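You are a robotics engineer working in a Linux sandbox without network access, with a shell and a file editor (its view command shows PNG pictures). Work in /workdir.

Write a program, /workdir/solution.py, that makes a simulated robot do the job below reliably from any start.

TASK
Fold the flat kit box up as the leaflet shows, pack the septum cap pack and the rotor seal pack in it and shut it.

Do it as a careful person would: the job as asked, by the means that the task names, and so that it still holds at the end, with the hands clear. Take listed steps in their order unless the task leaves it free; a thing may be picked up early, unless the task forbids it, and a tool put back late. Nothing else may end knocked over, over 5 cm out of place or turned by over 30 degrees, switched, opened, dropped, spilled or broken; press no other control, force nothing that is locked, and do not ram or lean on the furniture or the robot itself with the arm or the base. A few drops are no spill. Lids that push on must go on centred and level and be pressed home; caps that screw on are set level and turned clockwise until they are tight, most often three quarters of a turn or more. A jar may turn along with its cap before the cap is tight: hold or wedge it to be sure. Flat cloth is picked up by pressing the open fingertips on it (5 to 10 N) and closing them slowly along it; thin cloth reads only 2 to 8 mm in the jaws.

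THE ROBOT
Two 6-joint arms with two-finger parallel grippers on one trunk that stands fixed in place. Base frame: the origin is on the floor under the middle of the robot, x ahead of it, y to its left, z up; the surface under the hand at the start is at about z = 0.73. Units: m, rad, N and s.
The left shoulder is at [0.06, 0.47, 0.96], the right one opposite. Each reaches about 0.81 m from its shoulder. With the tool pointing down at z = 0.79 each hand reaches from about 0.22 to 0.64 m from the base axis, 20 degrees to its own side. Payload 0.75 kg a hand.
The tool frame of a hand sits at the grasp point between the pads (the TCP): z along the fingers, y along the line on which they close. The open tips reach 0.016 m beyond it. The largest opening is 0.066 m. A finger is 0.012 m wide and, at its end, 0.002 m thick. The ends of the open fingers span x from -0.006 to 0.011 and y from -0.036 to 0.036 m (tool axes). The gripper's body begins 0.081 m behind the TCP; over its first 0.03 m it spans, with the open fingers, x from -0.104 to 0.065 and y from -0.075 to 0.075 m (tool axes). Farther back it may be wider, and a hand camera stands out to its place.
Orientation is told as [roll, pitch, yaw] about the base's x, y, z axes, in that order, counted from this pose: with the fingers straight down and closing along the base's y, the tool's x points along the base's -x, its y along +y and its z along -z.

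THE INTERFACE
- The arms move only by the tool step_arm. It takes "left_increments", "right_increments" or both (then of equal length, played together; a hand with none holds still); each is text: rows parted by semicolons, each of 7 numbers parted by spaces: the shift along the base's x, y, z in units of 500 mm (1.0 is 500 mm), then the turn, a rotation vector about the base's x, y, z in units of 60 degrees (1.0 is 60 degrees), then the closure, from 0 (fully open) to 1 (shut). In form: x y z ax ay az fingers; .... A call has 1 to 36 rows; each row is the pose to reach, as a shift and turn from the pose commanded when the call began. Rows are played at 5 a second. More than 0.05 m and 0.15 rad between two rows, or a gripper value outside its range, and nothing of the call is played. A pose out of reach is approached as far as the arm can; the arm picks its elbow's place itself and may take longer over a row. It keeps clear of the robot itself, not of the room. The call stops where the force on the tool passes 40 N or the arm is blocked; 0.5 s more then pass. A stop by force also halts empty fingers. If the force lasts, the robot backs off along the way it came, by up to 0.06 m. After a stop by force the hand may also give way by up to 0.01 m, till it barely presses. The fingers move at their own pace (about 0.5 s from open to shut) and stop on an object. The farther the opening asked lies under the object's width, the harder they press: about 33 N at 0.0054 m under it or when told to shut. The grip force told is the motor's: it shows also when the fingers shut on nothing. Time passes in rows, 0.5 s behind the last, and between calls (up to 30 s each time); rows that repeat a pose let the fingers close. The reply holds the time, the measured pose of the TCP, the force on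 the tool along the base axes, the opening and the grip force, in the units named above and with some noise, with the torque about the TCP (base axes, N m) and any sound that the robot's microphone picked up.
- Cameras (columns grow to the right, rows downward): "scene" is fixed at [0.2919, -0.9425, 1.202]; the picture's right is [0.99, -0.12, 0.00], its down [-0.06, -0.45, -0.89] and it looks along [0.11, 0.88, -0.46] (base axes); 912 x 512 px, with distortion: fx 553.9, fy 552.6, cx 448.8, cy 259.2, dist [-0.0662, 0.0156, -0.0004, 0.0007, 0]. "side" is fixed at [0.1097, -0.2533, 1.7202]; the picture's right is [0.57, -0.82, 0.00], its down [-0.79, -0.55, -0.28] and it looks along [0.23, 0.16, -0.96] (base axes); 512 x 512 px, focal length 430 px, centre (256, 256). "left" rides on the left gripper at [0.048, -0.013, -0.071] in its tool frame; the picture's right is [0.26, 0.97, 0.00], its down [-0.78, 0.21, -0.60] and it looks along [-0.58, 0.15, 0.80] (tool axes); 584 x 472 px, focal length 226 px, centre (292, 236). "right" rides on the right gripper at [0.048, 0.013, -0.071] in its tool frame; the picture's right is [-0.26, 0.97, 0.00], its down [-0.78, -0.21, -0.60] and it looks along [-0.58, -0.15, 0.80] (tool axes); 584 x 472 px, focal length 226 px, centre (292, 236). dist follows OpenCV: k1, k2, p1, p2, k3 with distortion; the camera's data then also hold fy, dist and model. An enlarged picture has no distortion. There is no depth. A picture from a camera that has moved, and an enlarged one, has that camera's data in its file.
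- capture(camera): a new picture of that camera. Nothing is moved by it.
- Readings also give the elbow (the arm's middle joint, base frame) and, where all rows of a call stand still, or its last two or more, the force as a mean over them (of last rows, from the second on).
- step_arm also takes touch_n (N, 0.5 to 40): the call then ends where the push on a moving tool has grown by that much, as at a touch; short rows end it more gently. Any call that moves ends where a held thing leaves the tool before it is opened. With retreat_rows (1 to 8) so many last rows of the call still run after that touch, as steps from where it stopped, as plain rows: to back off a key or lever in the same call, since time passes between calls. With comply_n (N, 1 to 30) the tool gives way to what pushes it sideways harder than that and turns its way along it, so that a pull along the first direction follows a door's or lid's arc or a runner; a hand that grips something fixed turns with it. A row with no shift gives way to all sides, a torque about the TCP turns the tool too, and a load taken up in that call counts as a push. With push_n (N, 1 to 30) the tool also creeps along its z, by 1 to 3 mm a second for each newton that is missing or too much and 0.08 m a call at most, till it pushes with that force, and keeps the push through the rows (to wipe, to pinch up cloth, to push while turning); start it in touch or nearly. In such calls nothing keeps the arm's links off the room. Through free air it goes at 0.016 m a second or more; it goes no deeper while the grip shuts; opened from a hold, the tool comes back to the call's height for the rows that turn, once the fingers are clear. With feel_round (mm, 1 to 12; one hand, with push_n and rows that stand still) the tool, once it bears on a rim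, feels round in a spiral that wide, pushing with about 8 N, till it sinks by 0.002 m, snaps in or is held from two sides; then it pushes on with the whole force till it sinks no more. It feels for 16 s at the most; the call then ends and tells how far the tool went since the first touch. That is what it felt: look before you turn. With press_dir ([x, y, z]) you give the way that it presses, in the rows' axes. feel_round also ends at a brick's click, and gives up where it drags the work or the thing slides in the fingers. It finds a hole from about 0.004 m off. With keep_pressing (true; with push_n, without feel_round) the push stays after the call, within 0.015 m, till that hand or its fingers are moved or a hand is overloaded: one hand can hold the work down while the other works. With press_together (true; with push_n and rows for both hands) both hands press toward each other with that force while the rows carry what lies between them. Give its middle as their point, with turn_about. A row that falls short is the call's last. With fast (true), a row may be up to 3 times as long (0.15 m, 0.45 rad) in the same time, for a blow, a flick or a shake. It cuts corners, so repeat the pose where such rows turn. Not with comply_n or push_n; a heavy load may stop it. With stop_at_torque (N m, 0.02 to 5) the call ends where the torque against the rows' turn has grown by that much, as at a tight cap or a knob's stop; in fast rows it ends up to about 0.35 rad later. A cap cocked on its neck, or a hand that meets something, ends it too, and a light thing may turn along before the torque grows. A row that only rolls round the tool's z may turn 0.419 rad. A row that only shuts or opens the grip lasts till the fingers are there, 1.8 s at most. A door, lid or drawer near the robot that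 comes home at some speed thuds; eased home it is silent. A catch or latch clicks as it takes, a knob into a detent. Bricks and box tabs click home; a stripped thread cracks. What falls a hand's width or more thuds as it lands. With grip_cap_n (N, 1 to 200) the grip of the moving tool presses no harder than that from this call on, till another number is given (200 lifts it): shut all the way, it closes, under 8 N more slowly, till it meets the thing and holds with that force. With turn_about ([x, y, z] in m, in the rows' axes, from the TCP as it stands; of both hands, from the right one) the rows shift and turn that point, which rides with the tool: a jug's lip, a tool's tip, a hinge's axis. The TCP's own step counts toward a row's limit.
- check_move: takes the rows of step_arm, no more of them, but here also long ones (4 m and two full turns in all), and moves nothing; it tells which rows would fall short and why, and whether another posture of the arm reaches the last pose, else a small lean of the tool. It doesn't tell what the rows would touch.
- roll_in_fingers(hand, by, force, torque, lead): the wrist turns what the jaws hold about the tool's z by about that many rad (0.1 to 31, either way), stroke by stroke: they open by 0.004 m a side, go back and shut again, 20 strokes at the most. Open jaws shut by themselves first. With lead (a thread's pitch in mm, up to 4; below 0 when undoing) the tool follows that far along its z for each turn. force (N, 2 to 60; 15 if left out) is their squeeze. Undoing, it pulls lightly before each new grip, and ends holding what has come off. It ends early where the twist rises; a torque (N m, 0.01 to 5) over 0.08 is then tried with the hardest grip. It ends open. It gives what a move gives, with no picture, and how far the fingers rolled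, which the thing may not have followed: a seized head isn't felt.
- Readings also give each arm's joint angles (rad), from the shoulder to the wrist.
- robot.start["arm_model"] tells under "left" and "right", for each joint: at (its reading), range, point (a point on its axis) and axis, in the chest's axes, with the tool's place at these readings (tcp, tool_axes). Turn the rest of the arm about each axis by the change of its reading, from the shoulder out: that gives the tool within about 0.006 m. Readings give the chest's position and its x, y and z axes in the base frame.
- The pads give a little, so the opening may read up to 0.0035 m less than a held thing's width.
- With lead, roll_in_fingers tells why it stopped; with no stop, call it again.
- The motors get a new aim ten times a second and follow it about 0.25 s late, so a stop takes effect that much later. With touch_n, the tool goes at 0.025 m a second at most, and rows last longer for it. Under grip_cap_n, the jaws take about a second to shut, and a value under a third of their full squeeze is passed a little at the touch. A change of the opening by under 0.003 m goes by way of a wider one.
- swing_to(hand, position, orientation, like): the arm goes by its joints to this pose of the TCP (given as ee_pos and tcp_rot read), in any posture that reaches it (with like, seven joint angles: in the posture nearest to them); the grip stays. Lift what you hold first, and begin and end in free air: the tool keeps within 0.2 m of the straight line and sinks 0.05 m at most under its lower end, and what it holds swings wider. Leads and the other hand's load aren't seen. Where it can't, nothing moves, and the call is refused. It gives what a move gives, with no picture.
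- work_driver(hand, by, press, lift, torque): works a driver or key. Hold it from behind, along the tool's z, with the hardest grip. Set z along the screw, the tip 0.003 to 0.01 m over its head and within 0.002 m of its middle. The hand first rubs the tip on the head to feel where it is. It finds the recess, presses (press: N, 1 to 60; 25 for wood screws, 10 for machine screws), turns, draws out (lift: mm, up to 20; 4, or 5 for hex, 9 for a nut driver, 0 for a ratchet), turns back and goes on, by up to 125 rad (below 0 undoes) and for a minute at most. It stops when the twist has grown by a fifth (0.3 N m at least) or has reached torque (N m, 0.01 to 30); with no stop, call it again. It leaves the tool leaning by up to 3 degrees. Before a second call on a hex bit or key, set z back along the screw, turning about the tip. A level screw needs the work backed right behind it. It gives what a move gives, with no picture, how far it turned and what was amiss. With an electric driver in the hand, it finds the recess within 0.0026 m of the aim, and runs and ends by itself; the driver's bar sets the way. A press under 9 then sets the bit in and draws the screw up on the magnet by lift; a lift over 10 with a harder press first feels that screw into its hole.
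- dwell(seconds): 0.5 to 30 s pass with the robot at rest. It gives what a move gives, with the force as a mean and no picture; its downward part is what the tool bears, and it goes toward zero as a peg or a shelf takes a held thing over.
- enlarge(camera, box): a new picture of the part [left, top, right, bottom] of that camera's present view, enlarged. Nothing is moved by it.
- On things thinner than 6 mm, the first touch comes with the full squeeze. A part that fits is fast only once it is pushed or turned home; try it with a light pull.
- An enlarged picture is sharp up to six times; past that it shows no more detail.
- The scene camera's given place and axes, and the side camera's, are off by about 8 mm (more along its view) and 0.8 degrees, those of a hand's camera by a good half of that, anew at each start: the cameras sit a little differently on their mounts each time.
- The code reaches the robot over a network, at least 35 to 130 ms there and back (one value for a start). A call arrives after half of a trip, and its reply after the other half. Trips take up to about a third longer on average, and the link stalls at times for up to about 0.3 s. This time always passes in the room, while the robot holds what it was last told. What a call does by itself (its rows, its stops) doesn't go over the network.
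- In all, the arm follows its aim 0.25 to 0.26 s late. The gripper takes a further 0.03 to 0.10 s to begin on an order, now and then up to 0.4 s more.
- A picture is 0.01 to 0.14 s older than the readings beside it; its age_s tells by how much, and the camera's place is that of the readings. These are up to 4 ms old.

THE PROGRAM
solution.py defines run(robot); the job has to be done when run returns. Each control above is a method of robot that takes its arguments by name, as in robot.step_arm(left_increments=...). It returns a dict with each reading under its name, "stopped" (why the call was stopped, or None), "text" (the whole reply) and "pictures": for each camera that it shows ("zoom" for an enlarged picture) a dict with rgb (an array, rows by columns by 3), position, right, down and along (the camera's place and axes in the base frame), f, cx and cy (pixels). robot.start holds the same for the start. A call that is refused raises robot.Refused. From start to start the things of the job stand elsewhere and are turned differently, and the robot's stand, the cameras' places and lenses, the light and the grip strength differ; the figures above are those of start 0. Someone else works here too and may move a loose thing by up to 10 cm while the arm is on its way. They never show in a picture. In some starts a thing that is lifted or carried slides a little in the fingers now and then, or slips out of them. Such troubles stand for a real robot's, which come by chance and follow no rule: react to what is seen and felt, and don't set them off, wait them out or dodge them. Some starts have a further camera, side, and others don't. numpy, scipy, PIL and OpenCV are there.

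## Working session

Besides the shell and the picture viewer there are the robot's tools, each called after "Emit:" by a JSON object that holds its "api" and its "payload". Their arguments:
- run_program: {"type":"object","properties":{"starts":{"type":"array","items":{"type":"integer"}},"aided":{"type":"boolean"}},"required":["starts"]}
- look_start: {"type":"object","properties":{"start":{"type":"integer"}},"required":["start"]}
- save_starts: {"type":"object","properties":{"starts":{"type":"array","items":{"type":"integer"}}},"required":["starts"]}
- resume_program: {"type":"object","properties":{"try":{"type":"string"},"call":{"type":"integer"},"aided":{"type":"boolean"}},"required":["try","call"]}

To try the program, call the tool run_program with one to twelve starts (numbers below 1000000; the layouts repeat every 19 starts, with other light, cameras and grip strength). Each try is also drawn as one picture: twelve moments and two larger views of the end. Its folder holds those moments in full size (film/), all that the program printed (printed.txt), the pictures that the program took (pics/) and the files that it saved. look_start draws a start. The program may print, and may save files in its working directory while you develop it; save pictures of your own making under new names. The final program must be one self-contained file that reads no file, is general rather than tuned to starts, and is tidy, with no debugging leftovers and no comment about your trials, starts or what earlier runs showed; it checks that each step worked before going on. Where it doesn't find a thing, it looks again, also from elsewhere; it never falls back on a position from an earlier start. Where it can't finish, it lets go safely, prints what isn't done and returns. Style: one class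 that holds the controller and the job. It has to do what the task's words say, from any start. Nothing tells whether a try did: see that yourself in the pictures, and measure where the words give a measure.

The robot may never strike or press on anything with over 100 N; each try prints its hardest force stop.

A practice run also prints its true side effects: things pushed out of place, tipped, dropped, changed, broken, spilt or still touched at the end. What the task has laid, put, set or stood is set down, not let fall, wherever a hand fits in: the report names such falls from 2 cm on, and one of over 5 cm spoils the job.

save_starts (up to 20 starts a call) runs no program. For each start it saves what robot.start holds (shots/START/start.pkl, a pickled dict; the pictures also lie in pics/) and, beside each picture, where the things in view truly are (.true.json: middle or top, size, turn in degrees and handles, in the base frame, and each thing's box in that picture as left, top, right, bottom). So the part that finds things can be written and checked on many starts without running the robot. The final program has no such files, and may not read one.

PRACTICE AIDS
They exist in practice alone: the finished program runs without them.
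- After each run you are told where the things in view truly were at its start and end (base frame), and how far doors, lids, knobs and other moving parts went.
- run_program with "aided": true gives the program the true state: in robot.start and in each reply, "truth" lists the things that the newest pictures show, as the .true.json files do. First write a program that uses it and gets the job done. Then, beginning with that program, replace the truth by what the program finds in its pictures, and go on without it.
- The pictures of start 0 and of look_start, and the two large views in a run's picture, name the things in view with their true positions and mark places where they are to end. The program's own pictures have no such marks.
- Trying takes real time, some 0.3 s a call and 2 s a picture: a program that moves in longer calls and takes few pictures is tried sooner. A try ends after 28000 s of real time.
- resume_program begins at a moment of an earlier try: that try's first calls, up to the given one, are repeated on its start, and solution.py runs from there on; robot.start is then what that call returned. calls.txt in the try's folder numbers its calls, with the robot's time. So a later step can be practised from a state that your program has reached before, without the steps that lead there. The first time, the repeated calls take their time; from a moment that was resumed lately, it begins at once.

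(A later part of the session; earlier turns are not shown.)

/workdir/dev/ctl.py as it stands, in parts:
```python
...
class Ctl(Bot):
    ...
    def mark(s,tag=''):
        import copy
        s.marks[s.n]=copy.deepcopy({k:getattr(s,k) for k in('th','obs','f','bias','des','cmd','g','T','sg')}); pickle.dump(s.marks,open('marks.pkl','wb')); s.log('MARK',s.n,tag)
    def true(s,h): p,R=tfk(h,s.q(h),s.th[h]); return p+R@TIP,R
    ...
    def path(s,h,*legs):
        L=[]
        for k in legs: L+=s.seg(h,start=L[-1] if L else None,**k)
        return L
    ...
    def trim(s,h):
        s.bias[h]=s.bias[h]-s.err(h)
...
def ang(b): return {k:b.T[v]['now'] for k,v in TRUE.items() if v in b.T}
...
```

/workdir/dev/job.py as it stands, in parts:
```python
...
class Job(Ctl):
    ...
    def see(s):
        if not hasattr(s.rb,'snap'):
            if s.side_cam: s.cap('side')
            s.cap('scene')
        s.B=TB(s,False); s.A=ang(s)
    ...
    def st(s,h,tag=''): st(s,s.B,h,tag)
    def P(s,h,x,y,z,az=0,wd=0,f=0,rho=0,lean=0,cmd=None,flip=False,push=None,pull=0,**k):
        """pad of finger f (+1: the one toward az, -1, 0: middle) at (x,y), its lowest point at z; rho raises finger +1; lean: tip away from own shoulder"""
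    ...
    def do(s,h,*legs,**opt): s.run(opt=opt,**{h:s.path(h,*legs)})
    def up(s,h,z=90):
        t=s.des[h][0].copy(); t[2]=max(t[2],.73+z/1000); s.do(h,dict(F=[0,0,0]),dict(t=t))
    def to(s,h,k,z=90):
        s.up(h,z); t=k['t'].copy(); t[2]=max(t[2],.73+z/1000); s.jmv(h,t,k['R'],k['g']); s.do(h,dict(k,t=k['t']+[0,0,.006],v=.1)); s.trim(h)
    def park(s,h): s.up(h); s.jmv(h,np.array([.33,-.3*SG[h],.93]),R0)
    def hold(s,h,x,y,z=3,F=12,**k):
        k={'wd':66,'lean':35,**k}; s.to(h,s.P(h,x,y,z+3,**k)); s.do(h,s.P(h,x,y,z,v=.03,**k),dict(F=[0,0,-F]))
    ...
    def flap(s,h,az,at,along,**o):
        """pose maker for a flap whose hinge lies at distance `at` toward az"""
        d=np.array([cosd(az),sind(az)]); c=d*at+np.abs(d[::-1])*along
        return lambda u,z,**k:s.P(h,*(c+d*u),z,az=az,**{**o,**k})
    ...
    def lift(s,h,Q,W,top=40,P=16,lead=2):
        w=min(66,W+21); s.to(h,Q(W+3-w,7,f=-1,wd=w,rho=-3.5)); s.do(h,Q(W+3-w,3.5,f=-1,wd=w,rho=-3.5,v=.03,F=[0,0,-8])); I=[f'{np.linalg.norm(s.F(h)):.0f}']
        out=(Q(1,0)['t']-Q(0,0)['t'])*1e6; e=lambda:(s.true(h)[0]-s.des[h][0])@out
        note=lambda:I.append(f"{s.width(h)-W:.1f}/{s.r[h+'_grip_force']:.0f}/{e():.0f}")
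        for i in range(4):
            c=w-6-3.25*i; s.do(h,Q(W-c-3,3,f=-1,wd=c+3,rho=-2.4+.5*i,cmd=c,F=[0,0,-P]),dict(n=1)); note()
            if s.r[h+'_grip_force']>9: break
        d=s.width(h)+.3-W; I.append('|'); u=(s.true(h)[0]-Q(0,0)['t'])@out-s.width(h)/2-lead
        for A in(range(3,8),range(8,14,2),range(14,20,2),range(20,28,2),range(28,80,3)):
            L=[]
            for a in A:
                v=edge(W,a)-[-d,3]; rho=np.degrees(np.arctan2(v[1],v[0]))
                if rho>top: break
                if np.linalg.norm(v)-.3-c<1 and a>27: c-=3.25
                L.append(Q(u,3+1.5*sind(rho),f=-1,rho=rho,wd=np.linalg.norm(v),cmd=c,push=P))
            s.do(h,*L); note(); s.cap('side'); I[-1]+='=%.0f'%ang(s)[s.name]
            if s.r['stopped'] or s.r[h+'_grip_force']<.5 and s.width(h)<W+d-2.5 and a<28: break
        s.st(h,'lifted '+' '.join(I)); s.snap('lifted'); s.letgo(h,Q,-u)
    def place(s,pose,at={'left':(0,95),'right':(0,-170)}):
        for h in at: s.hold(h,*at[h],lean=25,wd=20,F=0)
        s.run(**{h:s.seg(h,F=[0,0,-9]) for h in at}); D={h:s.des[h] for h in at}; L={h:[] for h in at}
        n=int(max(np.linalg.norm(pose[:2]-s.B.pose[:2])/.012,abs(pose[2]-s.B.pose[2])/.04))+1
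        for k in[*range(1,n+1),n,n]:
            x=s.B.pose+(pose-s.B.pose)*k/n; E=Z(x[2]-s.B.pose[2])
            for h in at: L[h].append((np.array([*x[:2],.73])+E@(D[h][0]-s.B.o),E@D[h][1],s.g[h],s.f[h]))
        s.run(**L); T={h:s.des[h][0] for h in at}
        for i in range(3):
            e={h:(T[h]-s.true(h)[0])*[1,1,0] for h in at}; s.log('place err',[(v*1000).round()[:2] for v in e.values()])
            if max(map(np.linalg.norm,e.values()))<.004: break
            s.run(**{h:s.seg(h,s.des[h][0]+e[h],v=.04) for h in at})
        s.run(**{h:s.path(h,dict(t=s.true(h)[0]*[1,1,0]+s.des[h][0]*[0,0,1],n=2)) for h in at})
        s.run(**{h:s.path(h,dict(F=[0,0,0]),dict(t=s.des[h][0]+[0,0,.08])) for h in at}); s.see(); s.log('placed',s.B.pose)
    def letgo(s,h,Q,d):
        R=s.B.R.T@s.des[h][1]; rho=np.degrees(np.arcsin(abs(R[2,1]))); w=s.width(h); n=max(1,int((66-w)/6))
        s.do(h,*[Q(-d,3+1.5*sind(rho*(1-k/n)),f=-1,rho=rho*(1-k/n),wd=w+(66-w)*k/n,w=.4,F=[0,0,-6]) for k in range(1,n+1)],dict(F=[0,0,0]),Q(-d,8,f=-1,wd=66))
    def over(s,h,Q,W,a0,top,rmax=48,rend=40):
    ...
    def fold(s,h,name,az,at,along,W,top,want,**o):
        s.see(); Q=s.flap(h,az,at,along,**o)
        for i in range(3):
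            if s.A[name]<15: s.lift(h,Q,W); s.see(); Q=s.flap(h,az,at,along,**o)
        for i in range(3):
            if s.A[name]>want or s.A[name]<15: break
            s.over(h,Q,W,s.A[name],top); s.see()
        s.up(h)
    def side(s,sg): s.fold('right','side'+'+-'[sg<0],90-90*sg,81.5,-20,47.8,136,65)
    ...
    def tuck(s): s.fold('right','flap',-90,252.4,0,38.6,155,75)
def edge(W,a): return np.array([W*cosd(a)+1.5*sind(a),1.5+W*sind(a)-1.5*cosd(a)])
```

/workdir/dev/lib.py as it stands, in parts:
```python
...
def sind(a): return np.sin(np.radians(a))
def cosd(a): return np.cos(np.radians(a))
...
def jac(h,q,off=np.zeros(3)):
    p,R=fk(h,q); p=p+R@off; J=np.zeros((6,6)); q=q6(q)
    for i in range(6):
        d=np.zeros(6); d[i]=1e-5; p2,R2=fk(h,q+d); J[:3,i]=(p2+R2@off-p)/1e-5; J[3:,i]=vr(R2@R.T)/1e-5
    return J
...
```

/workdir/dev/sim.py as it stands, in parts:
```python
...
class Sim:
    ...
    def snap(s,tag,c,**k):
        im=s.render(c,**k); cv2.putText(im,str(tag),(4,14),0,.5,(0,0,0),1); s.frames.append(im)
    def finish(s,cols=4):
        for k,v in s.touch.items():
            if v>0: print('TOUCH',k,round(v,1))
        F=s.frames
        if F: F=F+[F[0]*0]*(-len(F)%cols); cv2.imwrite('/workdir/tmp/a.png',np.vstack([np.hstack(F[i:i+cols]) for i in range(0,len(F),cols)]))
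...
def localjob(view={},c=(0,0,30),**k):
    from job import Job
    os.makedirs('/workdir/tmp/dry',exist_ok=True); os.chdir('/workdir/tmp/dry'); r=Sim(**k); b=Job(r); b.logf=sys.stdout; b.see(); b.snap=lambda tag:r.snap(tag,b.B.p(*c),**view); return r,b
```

View /workdir/tmp/a.png

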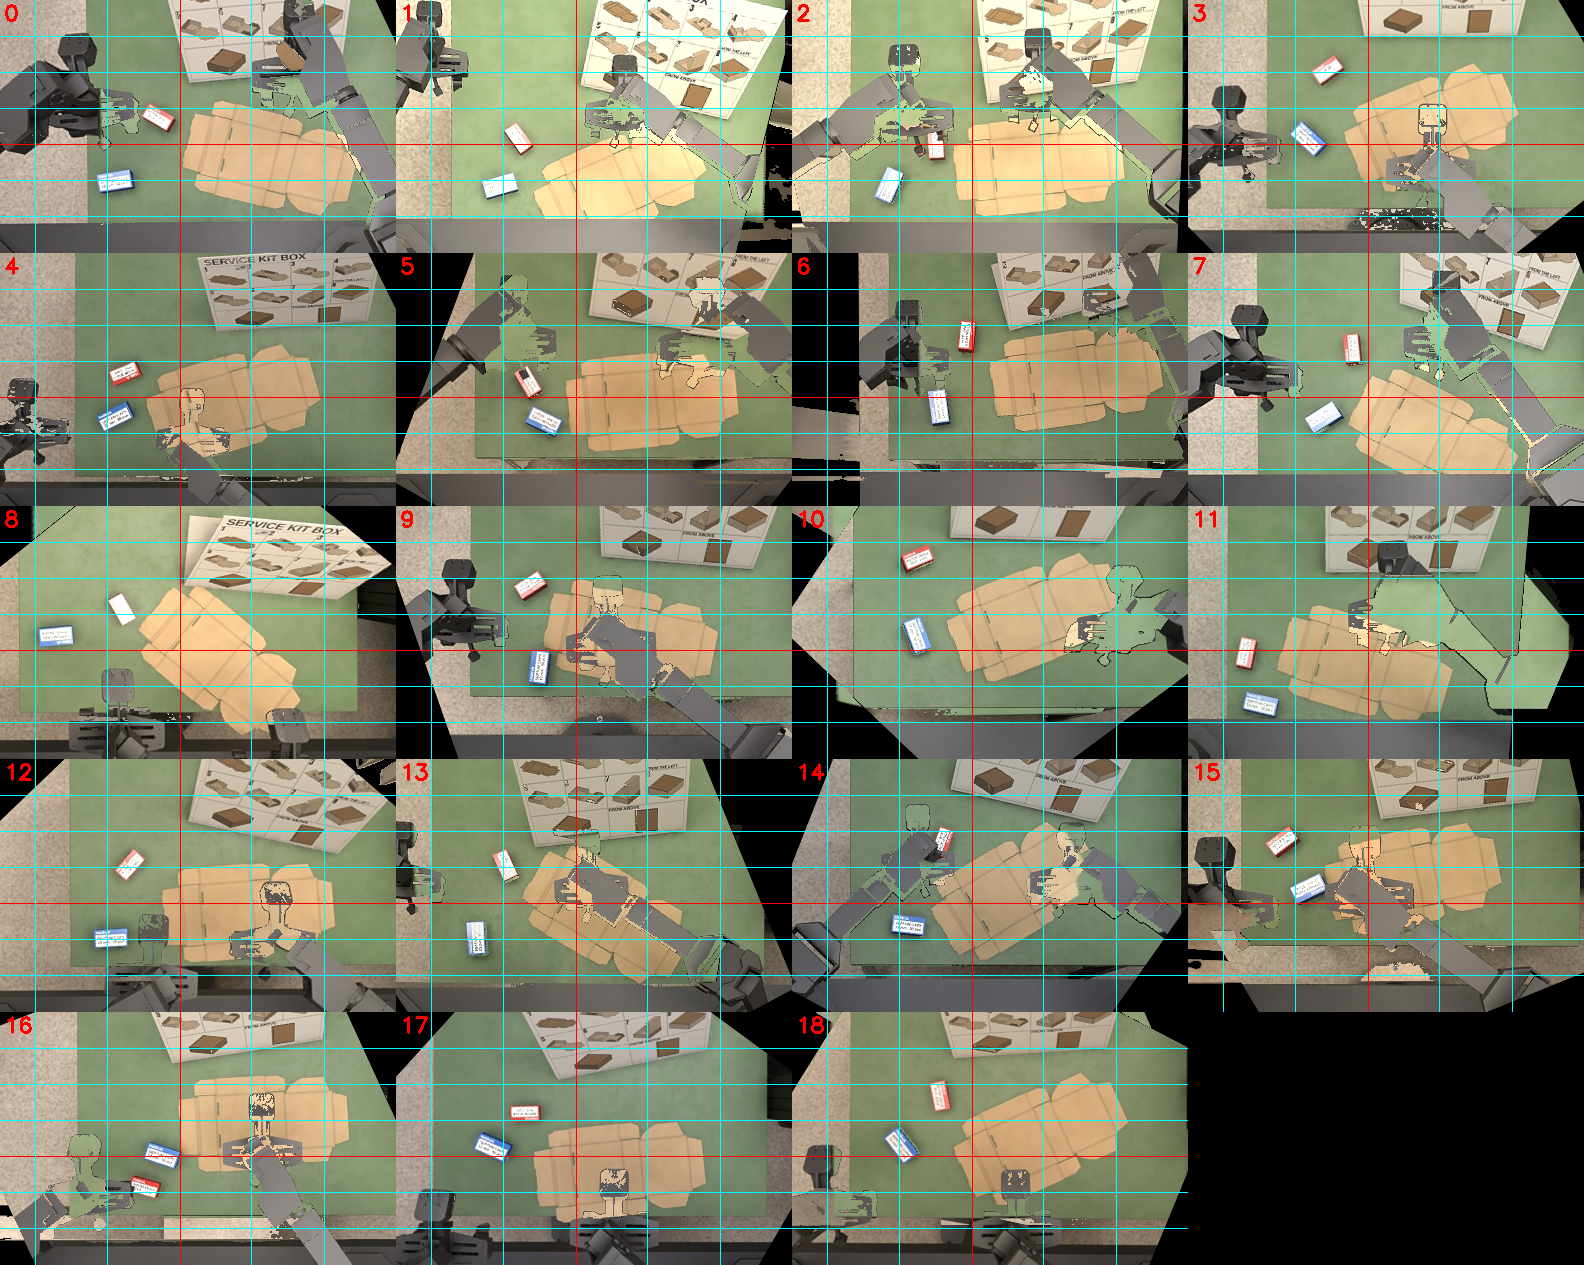

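```bash
cd /workdir; python - <<'E'
import re
s=open('dev/job.py').read()
s=s.replace("""s.do(h,*L); note(); s.cap('side'); I[-1]+='=%.0f'%ang(s)[s.name]""","""s.do(h,*L); note()""")
s=s.replace("""            s.do(h,*L); note()
            if s.r['stopped']""","""            if not L: break
            s.do(h,*L); note()
            if s.r['stopped']""")
s=s.replace("""        s.do(h,*[Q(-d,3+1.5*sind(rho*(1-k/n)),f=-1,rho=rho*(1-k/n),wd=w+(66-w)*k/n,w=.4,F=[0,0,-6]) for k in range(1,n+1)],dict(F=[0,0,0]),Q(-d,8,f=-1,wd=66))""",
"""        s.do(h,dict(F=[0,0,-5]),*[Q(-d,3+1.5*sind(rho*(1-k/n)),f=-1,rho=rho*(1-k/n),wd=w+(66-w)*k/n,w=.4,F=[0,0,-3]) for k in range(1,n+1)],dict(F=[0,0,0]),Q(-d,8,f=-1,wd=66))""")
s=s.replace("""        for i in range(3):
            if s.A[name]<15: s.lift(h,Q,W); s.see(); Q=s.flap(h,az,at,along,**o)""","""        for i in range(6):
            if s.A[name]<15: s.lift(h,Q,W,P=20 if az==0 else 16); s.see(); Q=s.flap(h,az,at,along,**o)""")
s=s.replace("""s.over(h,Q,W,s.A[name],top); s.see()""","""s.over(h,Q,W,s.A[name],top); s.see(); Q=s.flap(h,az,at,along,**o)""")
s=s.replace("def edge(W,a)","""    def ear(s,h,sx,sy,end,lean=20,z=24):
        name='fb'[sy<0]+'ear'+'+-'[sx<0]; s.see(); a=s.A['side'+name[-1]]; xh=81.5+44*cosd(a)
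        Q=lambda x,v,wd,**k:s.P(h,sx*x,sy*(68.2+v),z,az=90-90*sx,f=-1,wd=wd,lean=lean,**k)
        s.to(h,Q(xh+24,32,14))
        s.do(h,Q(xh+24,32,14),Q(84,33,40,v=.08),Q(64,24,50,v=.08),Q(54,6,54,v=.08),Q(54,-15,46,v=.06),dict(n=1)); s.st(h,name+' swept'); s.snap(name)
        w=46; L=[]
        while w>end: w=max(end,w-6) if w-6>end+3.3 else end; L.append(Q(83-w,-15,w))
        s.do(h,*L,dict(n=3)); s.st(h,name+' pinched'); s.snap(name)
        s.do(h,Q(54,-15,46,n=2),dict(t=Q(54,-15,46)['t']+[0,0,.06])); s.st(h,name+' left')
def edge(W,a)""")
open('dev/job.py','w').write(s)
E
cat > dev/t1.py <<'E'
from sim import *
r,b=localjob(dict(az=20,el=55,half=.22),pose=(.385,-.07,0),rest={'side+':70,'side-':70})
b.hold('left',0,120)
b.ear('right',1,-1,8); b.ear('right',-1,-1,8); b.park('left')
b.hold('right',0,-110)
b.ear('left',1,1,26,lean=25); b.ear('left',-1,1,26); b.snap('end')
r.finish()
E
cd dev; time python t1.py
```

```text
Traceback (most recent call last):
  File "/workdir/dev/t1.py", line 4, in <module>
    b.ear('right',1,-1,8); b.ear('right',-1,-1,8); b.park('left')
    ~~~~~^^^^^^^^^^^^^^^^
  File "/workdir/dev/job.py", line 119, in ear
    s.do(h,Q(xh+24,32,14),Q(84,33,40,v=.08),Q(64,24,50,v=.08),Q(54,6,54,v=.08),Q(54,-15,46,v=.06),dict(n=1)); s.st(h,name+' swept'); s.snap(name)
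                          ~^^^^^^^^^^^^^^^^
TypeError: Job.ear.<locals>.<lambda>() got multiple values for argument 'v'

real	0m5.721s
user	0m5.757s
sys	0m0.108s
```

```bash
cd /workdir; python - <<'E'
s=open('dev/job.py').read()
a=s.index("    def ear("); b=s.index("def edge(W,a)")
s=s[:a]+'''    def ear(s,h,sx,sy,end,lean=20,z=24):
        name='fb'[sy<0]+'ear'+'+-'[sx<0]; s.see(); a=s.A['side'+name[-1]]; xh=81.5+44*cosd(a)
        Q=lambda x,y,wd:s.P(h,sx*x,sy*(68.2+y),z,az=90-90*sx,f=-1,wd=wd,lean=lean)
        K=[(xh+24,32,14),(84,33,40),(64,24,50),(54,6,54),(54,-15,46)]
        s.to(h,Q(*K[0])); s.do(h,*way(Q,K,10),dict(n=1)); s.st(h,name+' swept'); s.snap(name)
        s.do(h,*way(Q,[K[-1],(83-end,-15,end)],5),dict(n=3)); s.st(h,name+' pinched'); s.snap(name)
        s.do(h,*way(Q,[(83-end,-15,end),K[-1]],12),dict(t=Q(*K[-1])['t']+[0,0,.06])); s.st(h,name+' left')
def way(Q,K,step):
    """poses along key values; the last value is the opening, which changes in jumps"""
    K=np.array(K,float); V=[K[0]]
    for a,b in zip(K,K[1:]): n=int(np.ceil(np.abs(b-a).max()/step)); V+=[a+(b-a)*k/n for k in range(1,n+1)]
    for a,b in zip(V[::-1],V[-2::-1]):
        if abs(a[-1]-b[-1])<3.25: b[-1]=a[-1]
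    return [Q(*v) for v in V]
'''+s[b:]
open('dev/job.py','w').write(s)
E
cd dev; time python t1.py
```

```text
8 bear+ swept r e [ 7 -9 -1] dR [-0.2 -0.1 -0.9] F [ 0 -2  1] w 45.9 0 side+=82 bear+=119 side-=70 [0 0] 
9 bear+ pinched r e [ 1 -3  0] dR [-0.1  0.1 -0.1] F [ 0 -1  1] w 8.7 2 side+=88 bear+=164 [0 0] 
10 bear+ left r e [0 0 1] dR [ 0.1 -0.1  0. ] F [0 0 0] w 46.0 0 side+=70 bear+=90 [0 0] 
14 bear- swept r e [ 0 -4 -2] dR [-0.3  0.5 -0.4] F [ 0 -1  0] w 45.9 0 side-=78 bear-=121 [0 0] 
15 bear- pinched r e [ 1 -1 -2] dR [-0.2  0.1 -0.1] F [0 0 1] w 8.7 2 side-=90 bear-=163 [0 0] 
16 bear- left r e [ 0 -2 -3] dR [-0.1  0.2 -0.2] F [0 0 0] w 46.0 0 side-=70 bear-=90 [0 0] 
26 fear+ swept l e [10 10  0] dR [ 0.2 -0.   0.9] F [0 2 1] w 46.0 0 side+=84 fear+=122 [0 0] 
27 fear+ pinched l e [10  7  3] dR [-0.  -0.3  0.9] F [0 2 0] w 26.2 0 side+=79 fear+=125 [0 0] 1
28 fear+ left l e [4 3 3] dR [-0.1 -0.2  0.4] F [0 0 0] w 46.0 0 front=-2 back=14 side+=69 fear+=90 [ 0 -2] 14
32 fear- swept l e [ 1  4 -3] dR [0.5 0.4 0.3] F [0 1 0] w 46.0 0 back=-0 fear+=67 side-=75 fear-=124 [0 4] 
33 fear- pinched l e [-1  2 -2] dR [ 0.4  0.2 -0.1] F [0 0 0] w 26.3 1 front=0 side-=88 fear-=137 [0 4] 
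34 fear- left l e [ 0  1 -1] dR [0.1 0.1 0.1] F [0 0 0] w 46.0 0 front=-2 back=13 side-=67 fear-=100 [0 2] 14
real	0m22.324s
user	0m22.365s
sys	0m0.083s
```

View /workdir/tmp/a.png

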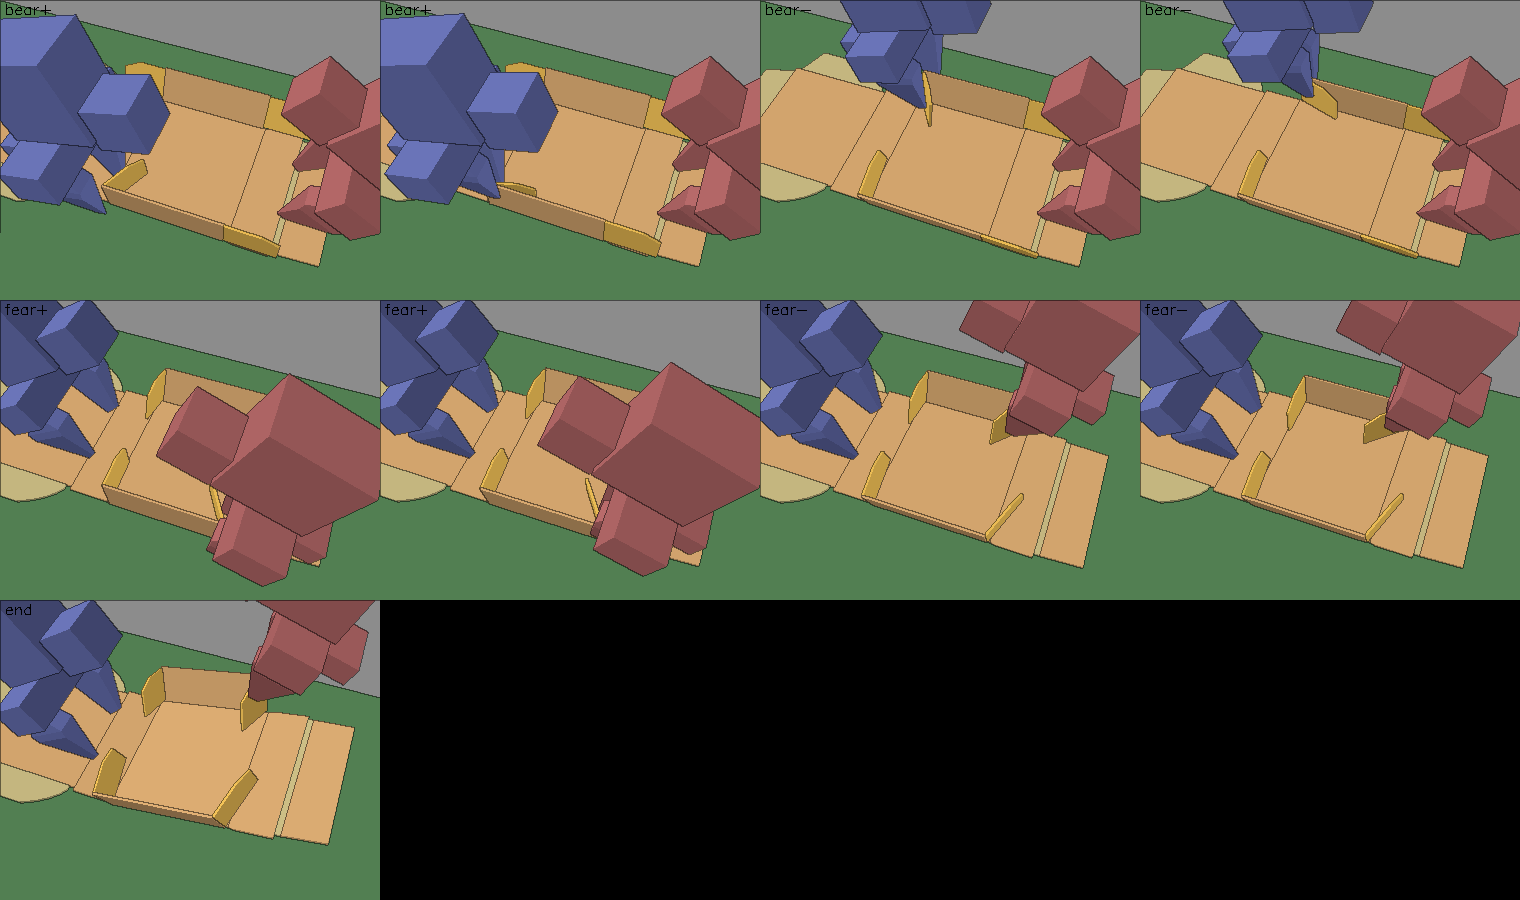

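```bash
cd /workdir; python - <<'E'
s=open('dev/job.py').read()
s=s.replace("""s.do(h,*way(Q,[(83-end,-15,end),K[-1]],12),dict(t=Q(*K[-1])['t']+[0,0,.06])); s.st(h,name+' left')""",
"""s.bias[h]=b0; s.do(h,*way(Q,[(83-end,-15,end),K[-1],(60,36,56)],14),dict(t=Q(60,36,56)['t']+[0,0,.06])); s.st(h,name+' left')
    def firm(s,h,tol=2.5,n=2):
        for i in range(n):
            if np.linalg.norm(s.true(h)[0]-s.des[h][0])<tol/1000: break
            s.trim(h); s.do(h,dict(n=1))
    def front(s,h='left',lean=15,r=28):
        s.see(); f0=s.A['front']; b0=s.A['top']+s.A['inner']
        Q=lambda y,z,rho,wd:s.P(h,0,y,z,az=-90,f=1,rho=rho,wd=wd,lean=lean)
        def at(f,b,r):
            v=lambda a:np.array([cosd(a),sind(a)]); return [71.6,1.5]+48.2*v(f)+6.5*v(f+b/2)+r*v(f+b)+1.5*v(f+b-90)
        def under(f,b):
            e=at(f,b,46.7); d=np.minimum(e[1]-6,17); return (e+[1.5-d*.25,-d]) if f+b<76 else at(f,b,46.7-17)+1.5*np.array([cosd(35),-sind(35)])
        p=under(f0,b0); K=[(p[0]+14,p[1],35,0)]+[(*under(f,b0+(max(b0,45)-b0)*(f-f0)/(92-f0)),35,0) for f in np.linspace(f0,92,7)]
        s.to(h,Q(*K[0])); s.do(h,*way(Q,K,8),dict(n=1)); s.firm(h); s.st(h,'front up'); s.snap('up')
        for b,rho,w in((90,25,40),(135,15,30),(165,6,15),(180,0,4)):
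            K=[K[-1],(*at(91,b,r),rho,w)]; s.do(h,*way(Q,K,5)[1:],dict(n=1)); s.firm(h); s.st(h,f'front {b}'); s.snap(b)
        s.do(h,Q(59,20,0,20),dict(n=2)); s.up(h); s.st(h,'front done'); s.snap('done')""")
s=s.replace("s.to(h,Q(*K[0])); s.do(h,*way(Q,K,10),dict(n=1)); s.st(h,name+' swept')","s.to(h,Q(*K[0])); b0=s.bias[h]; s.do(h,*way(Q,K,10),dict(n=1)); s.st(h,name+' swept'); s.firm(h,4)")
open('dev/job.py','w').write(s)
E
cat > dev/t1.py <<'E'
from sim import *
r,b=localjob(dict(az=10,el=15,half=.15),c=(0,70,50),pose=(.385,-.07,0),rest={'side+':70,'side-':70,'fear+':70,'fear-':70,'bear+':90,'bear-':90,'inner':22})
b.hold('right',0,-85,wd=40,F=18)
b.front()
r.finish()
E
cd dev; time python t1.py
```

```text
near singular left [ 0.7792  0.5506  1.9733  1.6148  0.214  -0.6839]
near singular left [ 0.7902  0.5375  1.9568  1.4847  0.2081 -0.5417]
near singular left [ 0.8009  0.5253  1.9393  1.3484  0.2062 -0.3938]
near singular left [ 0.8146  0.5229  1.915   1.2246  0.2053 -0.2566]
near singular left [ 0.8278  0.5214  1.8899  1.101   0.2079 -0.1202]
near singular left [0.8407 0.5207 1.8638 0.9819 0.2139 0.0113]
near singular left [0.8527 0.5262 1.8385 0.8956 0.2189 0.1085]
9 front up l e [ 1  2 -1] dR [0.2 0.2 0.1] F [0 2 1] w -1.3 8 front=76 top=35 inner=40 side+=72 fear+=87 bear+=90 side-=72 fear-=87 bear-=90 [0 0] 1
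12 front 90 l e [  1 -10  12] dR [-1.8 -1.2 -0.4] F [-1 -1 20] w 38.3 5 front=55 top=57 inner=65 side+=90 side-=90 [0 0] 
15 front 135 l e [  5 -16  23] dR [-3.1 -2.1 -0.7] F [-6  6 57] w 27.8 7 front=63 top=40 inner=83 fear+=102 fear-=102 [1 0] 
18 front 165 l e [  6 -22  22] dR [-4.3 -2.6 -1.1] F [  3 -12  70] w 11.0 12 front=73 top=32 inner=91 side+=92 side-=92 [1 2] 
21 front 180 l e [-12   8 -19] dR [ 2.7  1.6 -0.6] F [  4 -18  24] w 1.0 9 front=88 top=93 inner=69 side+=89 fear+=89 side-=89 fear-=89 [-10  26] 
23 front done l e [-26  36 -66] dR [8.4 6.2 0.3] F [  2 -11  -4] w 17.8 7 top=70 inner=97 back=-9 lid=12 [-23  60] 3
real	0m9.133s
user	0m9.211s
sys	0m0.068s
```

View /workdir/tmp/a.png

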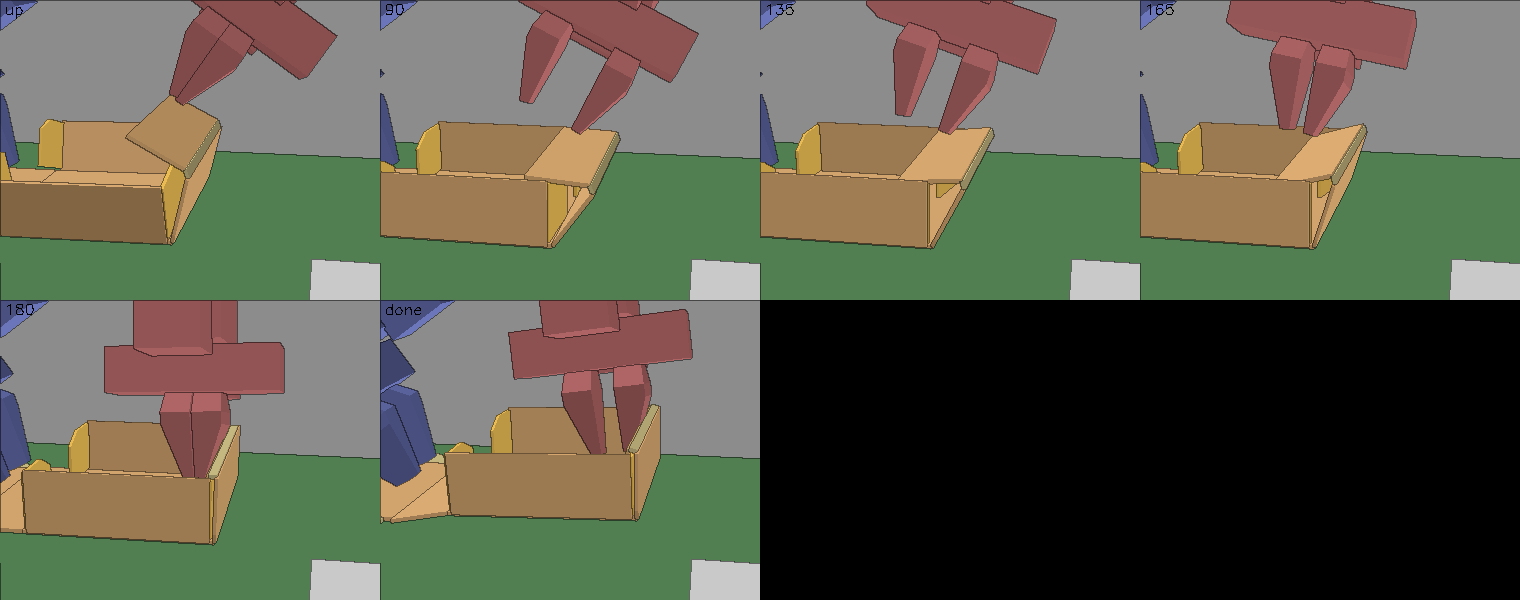

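```bash
cd /workdir; python - <<'E'
s=open('dev/job.py').read()
a=s.index("    def front("); b=s.index("def way(")
s=s[:a]+'''    def front(s,h='left'):
        s.see(); f0=s.A['front']; b0=s.A['top']+s.A['inner']
        Q=lambda y,z,rho,lean,wd:s.P(h,0,y,z,az=-90,f=1,rho=rho,wd=wd,lean=lean)
        v=lambda a:np.array([cosd(a),sind(a)])
        at=lambda f,b,r:[71.6,1.5]+48.2*v(f)+6.5*v(f+b/2)+r*v(f+b)+1.5*v(f+b-90)
        def under(f,b):
            e=at(f,b,46.7); d=np.minimum(e[1]-6,15); return (e+[1.5-d*.15,-d]) if f+b<80 else at(f,b,46.7-15)+1.5*v(-35)
        def two(i,o,lean): d=i-o; return (*i,np.degrees(np.arctan2(d[1],-d[0])),lean,np.linalg.norm(d))
        p=under(f0,b0); K=[(p[0]+14,p[1],25,0,0)]
        for f in np.linspace(f0,80,7): K.append((*under(f,b0+(max(b0,65)-b0)*(f-f0)/(80-f0)),np.interp(f,[0,60],[25,40]),0,np.interp(f,[25,70],[0,60])))
        K.append(two(at(91,80,32),[72.5,28],0))
        s.to(h,Q(*K[0])); b=s.bias[h]; s.do(h,*way(Q,K,8),dict(n=1)); s.st(h,'front up'); s.firm(h); s.st(h,'front up'); s.snap('up')
        for bend,r,z,lean in((110,29,27,0),(140,27,24,8),(165,26,22,15)):
            K=[K[-1],two(at(91,bend,r),[72.5,z],lean)]; s.do(h,*way(Q,K,5)[1:],dict(n=1)); s.firm(h); s.st(h,f'front {bend}'); s.snap(bend)
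        s.do(h,*way(Q,[K[-1],(65.5,22,0,15,4)],4),dict(n=2)); s.firm(h); s.st(h,'front shut'); s.snap('shut')
        s.bias[h]=b; s.do(h,Q(53,22,0,15,30),dict(n=2)); s.up(h); s.st(h,'front done'); s.snap('done')
'''+s[b:]
open('dev/job.py','w').write(s)
E
cd dev; time python t1.py
```

```text
8 front up l e [0 1 2] dR [-0.1  0.1 -0.2] F [-3  5  6] w 50.6 2 front=88 top=35 inner=45 side+=78 fear+=97 bear+=90 side-=78 fear-=97 bear-=90 [0 0] 
9 front up l e [0 0 2] dR [-0.2  0.1 -0.2] F [-3  5  7] w 50.5 2 front=91 [0 0] 
10 front 110 l e [1 0 2] dR [-0.2  0.   0.1] F [-2  3  6] w 39.4 2 top=49 inner=58 side+=84 fear+=95 side-=84 fear-=95 [1 0] 
13 front 140 l e [2 1 1] dR [-0.  -0.1  0.2] F [-1  4  7] w 28.2 3 front=88 top=67 inner=71 side+=87 fear+=90 side-=87 fear-=90 [1 0] 
16 front 165 l e [2 0 1] dR [-0.4 -0.3  0.1] F [1 1 0] w 17.7 4 top=76 inner=86 [ 1 -1] 
latch 29.160000000012655
17 front shut l e [2 0 0] dR [ 0.3 -0.1 -0.1] F [1 1 7] w 8.9 15 front=90 top=90 inner=90 side+=89 side-=89 [ 1 -1] 
19 front done l e [-1 -1  1] dR [-0.2 -0.1 -0.2] F [0 0 0] w 30.0 0  [ 1 -1] 
real	0m8.010s
user	0m8.024s
sys	0m0.083s
```

View /workdir/tmp/a.png

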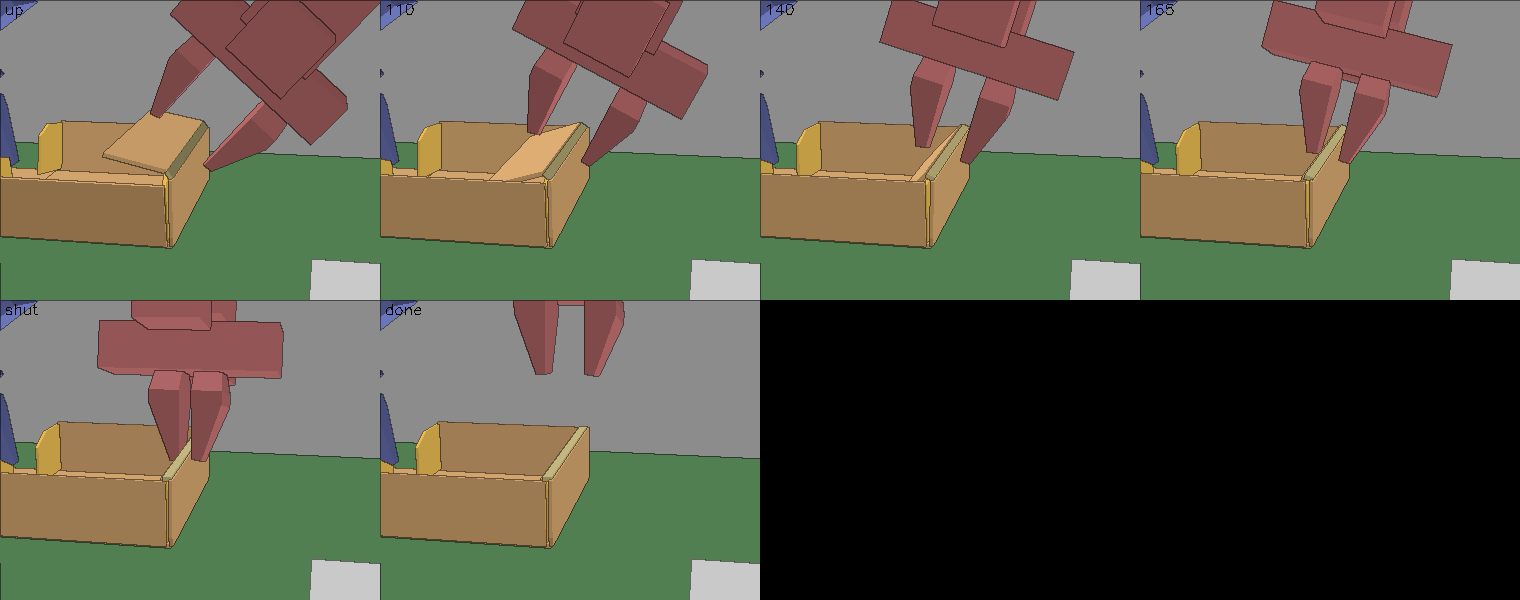

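```bash
cd /workdir; cat > solution.py <<'E'
import sys; sys.path.insert(0,'/workdir/dev')
from job import *
def run(robot):
    s=Job(robot,('030_start4',54)); s.strict=False
    s.side(1); s.side(-1); s.park('right'); s.see(); s.log(s.B.pose,s.A); s.mark('sides')
    if min(s.A['side+'],s.A['side-'])<55: return
    s.hold('right',0,-40,wd=40,F=15)
    s.ear('left',1,1,26,lean=25); s.ear('left',-1,1,26); s.park('left'); s.park('right'); s.see()
    s.hold('left',0,110,F=15)
    s.ear('right',1,-1,7); s.ear('right',-1,-1,7); s.park('left'); s.park('right'); s.see(); s.log(s.B.pose,s.A); s.mark('ears')
E
cat > dev/t1.py <<'E'
from sim import *
r,b=localjob(dict(az=10,el=35,half=.2),c=(0,0,50),pose=(.39,-.078,0),rest={'side+':70,'side-':70})
s=b
s.hold('right',0,-40,wd=40,F=15)
s.ear('left',1,1,26,lean=25); s.ear('left',-1,1,26); s.park('left'); s.park('right'); s.see()
s.hold('left',0,110,F=15)
s.ear('right',1,-1,7); s.ear('right',-1,-1,7); s.park('left'); s.park('right'); s.see()
Q=s.flap('left',90,126.3,0,lean=20); s.lift('left',Q,46.7,top=28)
r.finish()
E
cd dev; python t1.py
```

```text
8 fear+ swept l e [8 8 0] dR [0.2 0.  0.7] F [0 2 2] w 46.0 0 side+=81 fear+=121 side-=70 [1 0] 
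10 fear+ pinched l e [ 0 -3  4] dR [-0.4 -0.5  0.1] F [ 1 -1 -3] w 26.5 1 side+=90 fear+=136 [1 0] 
11 fear+ left l e [ 0 -1  3] dR [-0.2 -0.3 -0. ] F [0 0 0] w 56.0 0 side+=70 fear+=74 [1 0] 
15 fear- swept l e [ 1  3 -3] dR [0.5 0.4 0.3] F [0 1 1] w 46.0 0 side-=79 fear-=120 [0 0] 
17 fear- pinched l e [-1 -2  1] dR [-0.1 -0.2 -0.2] F [0 0 2] w 26.4 1 side-=88 fear-=135 [ 0 -1] 
18 fear- left l e [ 0  0 -1] dR [-0.  0. -0.] F [0 0 0] w 56.0 0 side-=70 fear-=73 [ 0 -1] 
30 bear+ swept r e [ 6 -9  0] dR [-0.1 -0.1 -0.9] F [ 0 -2  1] w 45.9 0 side+=83 bear+=119 [0 0] 
32 bear+ pinched r e [-1  4  1] dR [ 0.1 -0.1  0.1] F [ 1 -1  0] w 7.8 2 side+=90 bear+=169 [-1  0] 
33 bear+ left r e [0 0 1] dR [ 0.1 -0.1 -0. ] F [0 0 0] w 56.0 0 side+=70 bear+=93 [-1  0] 
37 bear- swept r e [ 0 -3 -2] dR [-0.3  0.5 -0.4] F [ 0 -1  0] w 45.9 0 side-=78 bear-=121 [0 0] 
39 bear- pinched r e [ 0  2 -1] dR [ 0.  -0.3  0.2] F [0 0 0] w 7.7 2 side-=90 bear-=168 [0 0] 
40 bear- left r e [-1 -1 -3] dR [-0.2  0.2  0. ] F [0 0 0] w 56.0 0 side-=70 bear-=93 [0 0] 
54 lifted 11 13.6/1/3 12.2/6/2 9.9/9/1 | 8.0/4/3 7.3/1/3 6.8/0/3 l e [0 3 0] dR [0.4 0.1 0.2] F [ 0  1 18] w 53.5 0 top=9 inner=8 fear-=77 [0 1] 
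```

Emit:
{"api": "run_program", "payload": {"starts": [4]}}

```text
start 4: the program crashed; ended at 0 s after 0 calls; force stops 0; side effects: none; picture: runs/041_start4/film.png
truly, at the start (base frame, m): flat kit box middle [0.373, -0.091, 0.731], turned -164.0 degrees; septum cap pack middle [0.349, 0.176, 0.742], turned -64.0 degrees; flat kit box inside top [0.374, -0.093, 0.733], turned -164.0 degrees; rotor seal pack middle [0.469, 0.15, 0.741], turned 113.0 degrees; flat kit box right side middle [0.272, -0.121, 0.731], turned to -0.0 degrees (shut 90.0, open 0.0); flat kit box front wall middle [0.346, 0.001, 0.731], turned to -0.0 degrees (shut 90.0, open 0.0); flat kit box back wall middle [0.4, -0.183, 0.731], turned to -0.0 degrees (shut 90.0, open 0.0); flat kit box right front ear middle [0.245, -0.027, 0.731], turned to -0.0 degrees (shut 90.0, open 0.0); flat kit box right back ear middle [0.298, -0.212, 0.731], turned to 0.0 degrees (shut 90.0, open 0.0); flat kit box wall top middle [0.339, 0.027, 0.731], turned to -0.0 degrees (shut 90.0, open 0.0); flat kit box left side middle [0.475, -0.062, 0.731], turned to -0.0 degrees (shut 90.0, open 0.0); flat kit box inner wall middle [0.331, 0.053, 0.731], turned to 0.0 degrees (shut 90.0, open 0.0); flat kit box left front ear middle [0.447, 0.032, 0.731], turned to -0.0 degrees (shut 90.0, open 0.0); flat kit box left back ear middle [0.501, -0.153, 0.731], turned to 0.0 degrees (shut 90.0, open 0.0); flat kit box lid middle [0.425, -0.27, 0.731], turned to 0.0 degrees (shut 90.0, open 0.0); flat kit box right lid wing middle [0.335, -0.3, 0.731], turned to 0.0 degrees (shut 90.0, open 0.0)
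truly, at the end (base frame, m): flat kit box middle [0.373, -0.091, 0.731], turned -164.0 degrees; septum cap pack middle [0.349, 0.176, 0.742], turned -64.0 degrees; flat kit box inside top [0.374, -0.093, 0.733], turned -164.0 degrees; rotor seal pack middle [0.469, 0.15, 0.741], turned 113.0 degrees; flat kit box right side middle [0.272, -0.121, 0.731], turned to -0.0 degrees (shut 90.0, open 0.0); flat kit box front wall middle [0.346, 0.001, 0.731], turned to -0.0 degrees (shut 90.0, open 0.0); flat kit box back wall middle [0.4, -0.183, 0.731], turned to -0.0 degrees (shut 90.0, open 0.0); flat kit box right front ear middle [0.245, -0.027, 0.731], turned to -0.0 degrees (shut 90.0, open 0.0); flat kit box right back ear middle [0.298, -0.212, 0.731], turned to 0.0 degrees (shut 90.0, open 0.0); flat kit box wall top middle [0.339, 0.027, 0.731], turned to -0.0 degrees (shut 90.0, open 0.0); flat kit box left side middle [0.475, -0.062, 0.731], turned to -0.0 degrees (shut 90.0, open 0.0); flat kit box inner wall middle [0.331, 0.053, 0.731], turned to 0.0 degrees (shut 90.0, open 0.0); flat kit box left front ear middle [0.447, 0.032, 0.731], turned to -0.0 degrees (shut 90.0, open 0.0); flat kit box left back ear middle [0.501, -0.153, 0.731], turned to 0.0 degrees (shut 90.0, open 0.0); flat kit box lid middle [0.425, -0.27, 0.731], turned to 0.0 degrees (shut 90.0, open 0.0); flat kit box right lid wing middle [0.335, -0.3, 0.731], turned to 0.0 degrees (shut 90.0, open 0.0)
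truly, parts that move: flat kit box right side turns from 90 (shut) to 0 (open) degrees: -0 at the start, -0 to -0 on the way, -0 at the end; flat kit box front wall turns from 90 (shut) to 0 (open) degrees: -0 at the start, -0 to -0 on the way, -0 at the end; flat kit box back wall turns from 90 (shut) to 0 (open) degrees: -0 at the start, -0 to -0 on the way, -0 at the end; flat kit box right front ear turns from 90 (shut) to 0 (open) degrees: -0 at the start, -0 to -0 on the way, -0 at the end; flat kit box right back ear turns from 90 (shut) to 0 (open) degrees: 0 at the start, 0 to 0 on the way, 0 at the end; flat kit box wall top turns from 90 (shut) to 0 (open) degrees: -0 at the start, -0 to -0 on the way, -0 at the end; flat kit box left side turns from 90 (shut) to 0 (open) degrees: -0 at the start, -0 to -0 on the way, -0 at the end; flat kit box inner wall turns from 90 (shut) to 0 (open) degrees: 0 at the start, 0 to 0 on the way, 0 at the end
Traceback (most recent call last):
  File "solution.py", line 5, in run
    s.side(1); s.side(-1); s.park('right'); s.see(); s.log(s.B.pose,s.A); s.mark('sides')
    ~~~~~~^^^
  File "/workdir/dev/job.py", line 112, in side
    def side(s,sg): s.fold('right','side'+'+-'[sg<0],90-90*sg,81.5,-20,47.8,136,65)
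                    ~~~~~~^^^^^^^^^^^^^^^^^^^^^^^^^^^^^^^^^^^^^^^^^^^^^^^^^^^^^^^^^
  File "/workdir/dev/job.py", line 105, in fold
    s.see(); Q=s.flap(h,az,at,along,**o)
    ~~~~~^^
  File "/workdir/dev/job.py", line 10, in see
    s.B=TB(s,False); s.A=ang(s)
        ~~^^^^^^^^^
  File "/workdir/dev/ctl.py", line 76, in __init__
    N={t['name'].replace('flat kit box ',''):t for t in b.r['truth']}; F=frames(ang(b)); A=[]; Bv=[]
                                                        ~~~^^^^^^^^^
KeyError: 'truth'
```

Emit:
{"api": "resume_program", "payload": {"try": "030_start4", "call": 54, "aided": true}}

```text
start 4: the program ran to its end; ended at 293 s after 130 calls; force stops 0; side effects: none; picture: runs/042_start4/film.png
truly, at the start (base frame, m): flat kit box middle [0.373, -0.091, 0.731], turned -164.0 degrees; septum cap pack middle [0.349, 0.176, 0.742], turned -64.0 degrees; flat kit box inside top [0.374, -0.093, 0.733], turned -164.0 degrees; rotor seal pack middle [0.469, 0.15, 0.741], turned 113.0 degrees; flat kit box right side middle [0.272, -0.121, 0.731], turned to -0.0 degrees (shut 90.0, open 0.0); flat kit box front wall middle [0.346, 0.001, 0.731], turned to -0.0 degrees (shut 90.0, open 0.0); flat kit box back wall middle [0.4, -0.183, 0.731], turned to -0.0 degrees (shut 90.0, open 0.0); flat kit box right front ear middle [0.245, -0.027, 0.731], turned to -0.0 degrees (shut 90.0, open 0.0); flat kit box right back ear middle [0.298, -0.212, 0.731], turned to 0.0 degrees (shut 90.0, open 0.0); flat kit box wall top middle [0.339, 0.027, 0.731], turned to -0.0 degrees (shut 90.0, open 0.0); flat kit box left side middle [0.475, -0.062, 0.731], turned to -0.0 degrees (shut 90.0, open 0.0); flat kit box inner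 wall middle [0.331, 0.053, 0.731], turned to 0.0 degrees (shut 90.0, open 0.0); flat kit box left front ear middle [0.447, 0.032, 0.731], turned to -0.0 degrees (shut 90.0, open 0.0); flat kit box left back ear middle [0.501, -0.153, 0.731], turned to 0.0 degrees (shut 90.0, open 0.0); flat kit box lid middle [0.425, -0.27, 0.731], turned to 0.0 degrees (shut 90.0, open 0.0); flat kit box right lid wing middle [0.335, -0.3, 0.731], turned to 0.0 degrees (shut 90.0, open 0.0)
truly, at the end (base frame, m): flat kit box middle [0.317, -0.086, 0.731], turned -177.0 degrees; septum cap pack middle [0.349, 0.176, 0.742], turned -64.0 degrees; flat kit box inside top [0.317, -0.088, 0.733], turned -177.0 degrees; rotor seal pack middle [0.469, 0.15, 0.741], turned 113.0 degrees; flat kit box left side middle [0.419, -0.081, 0.744], turned to 32.2 degrees (shut 90.0, open 0.0); flat kit box left front ear middle [0.414, 0.016, 0.744], turned to 0.1 degrees (shut 90.0, open 0.0); flat kit box left back ear middle [0.424, -0.176, 0.744], turned to 0.0 degrees (shut 90.0, open 0.0); flat kit box front wall middle [0.313, 0.01, 0.732], turned to 0.2 degrees (shut 90.0, open 0.0); flat kit box wall top middle [0.311, 0.037, 0.732], turned to 0.6 degrees (shut 90.0, open 0.0); flat kit box back wall middle [0.322, -0.181, 0.732], turned to 0.0 degrees (shut 90.0, open 0.0); flat kit box inner wall middle [0.31, 0.064, 0.732], turned to -0.0 degrees (shut 90.0, open 0.0); flat kit box right side middle [0.212, -0.091, 0.732], turned to 0.4 degrees (shut 90.0, open 0.0); flat kit box left lid wing middle [0.422, -0.27, 0.732], turned to 0.3 degrees (shut 90.0, open 0.0); flat kit box right front ear middle [0.207, 0.006, 0.732], turned to 0.2 degrees (shut 90.0, open 0.0); flat kit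 box lid middle [0.326, -0.272, 0.732], turned to -0.0 degrees (shut 90.0, open 0.0); flat kit box right back ear middle [0.217, -0.186, 0.732], turned to 0.1 degrees (shut 90.0, open 0.0)
truly, parts that move: flat kit box right side turns from 90 (shut) to 0 (open) degrees: -0 at the start, -0 to 0.5 on the way, 0.4 at the end; flat kit box front wall turns from 90 (shut) to 0 (open) degrees: -0 at the start, -0 to 0.3 on the way, 0.2 at the end; flat kit box back wall turns from 90 (shut) to 0 (open) degrees: -0 at the start, -0 to 0.2 on the way, 0 at the end; flat kit box right front ear turns from 90 (shut) to 0 (open) degrees: -0 at the start, -0 to 0.3 on the way, 0.2 at the end; flat kit box right back ear turns from 90 (shut) to 0 (open) degrees: 0 at the start, 0 to 0.1 on the way, 0.1 at the end; flat kit box wall top turns from 90 (shut) to 0 (open) degrees: -0 at the start, -0 to 1 on the way, 0.6 at the end; flat kit box left side turns from 90 (shut) to 0 (open) degrees: -0 at the start, -0 to 64.8 on the way, 32.2 at the end; flat kit box inner wall turns from 90 (shut) to 0 (open) degrees: 0 at the start, 0 to 0 on the way, -0 at the end
```

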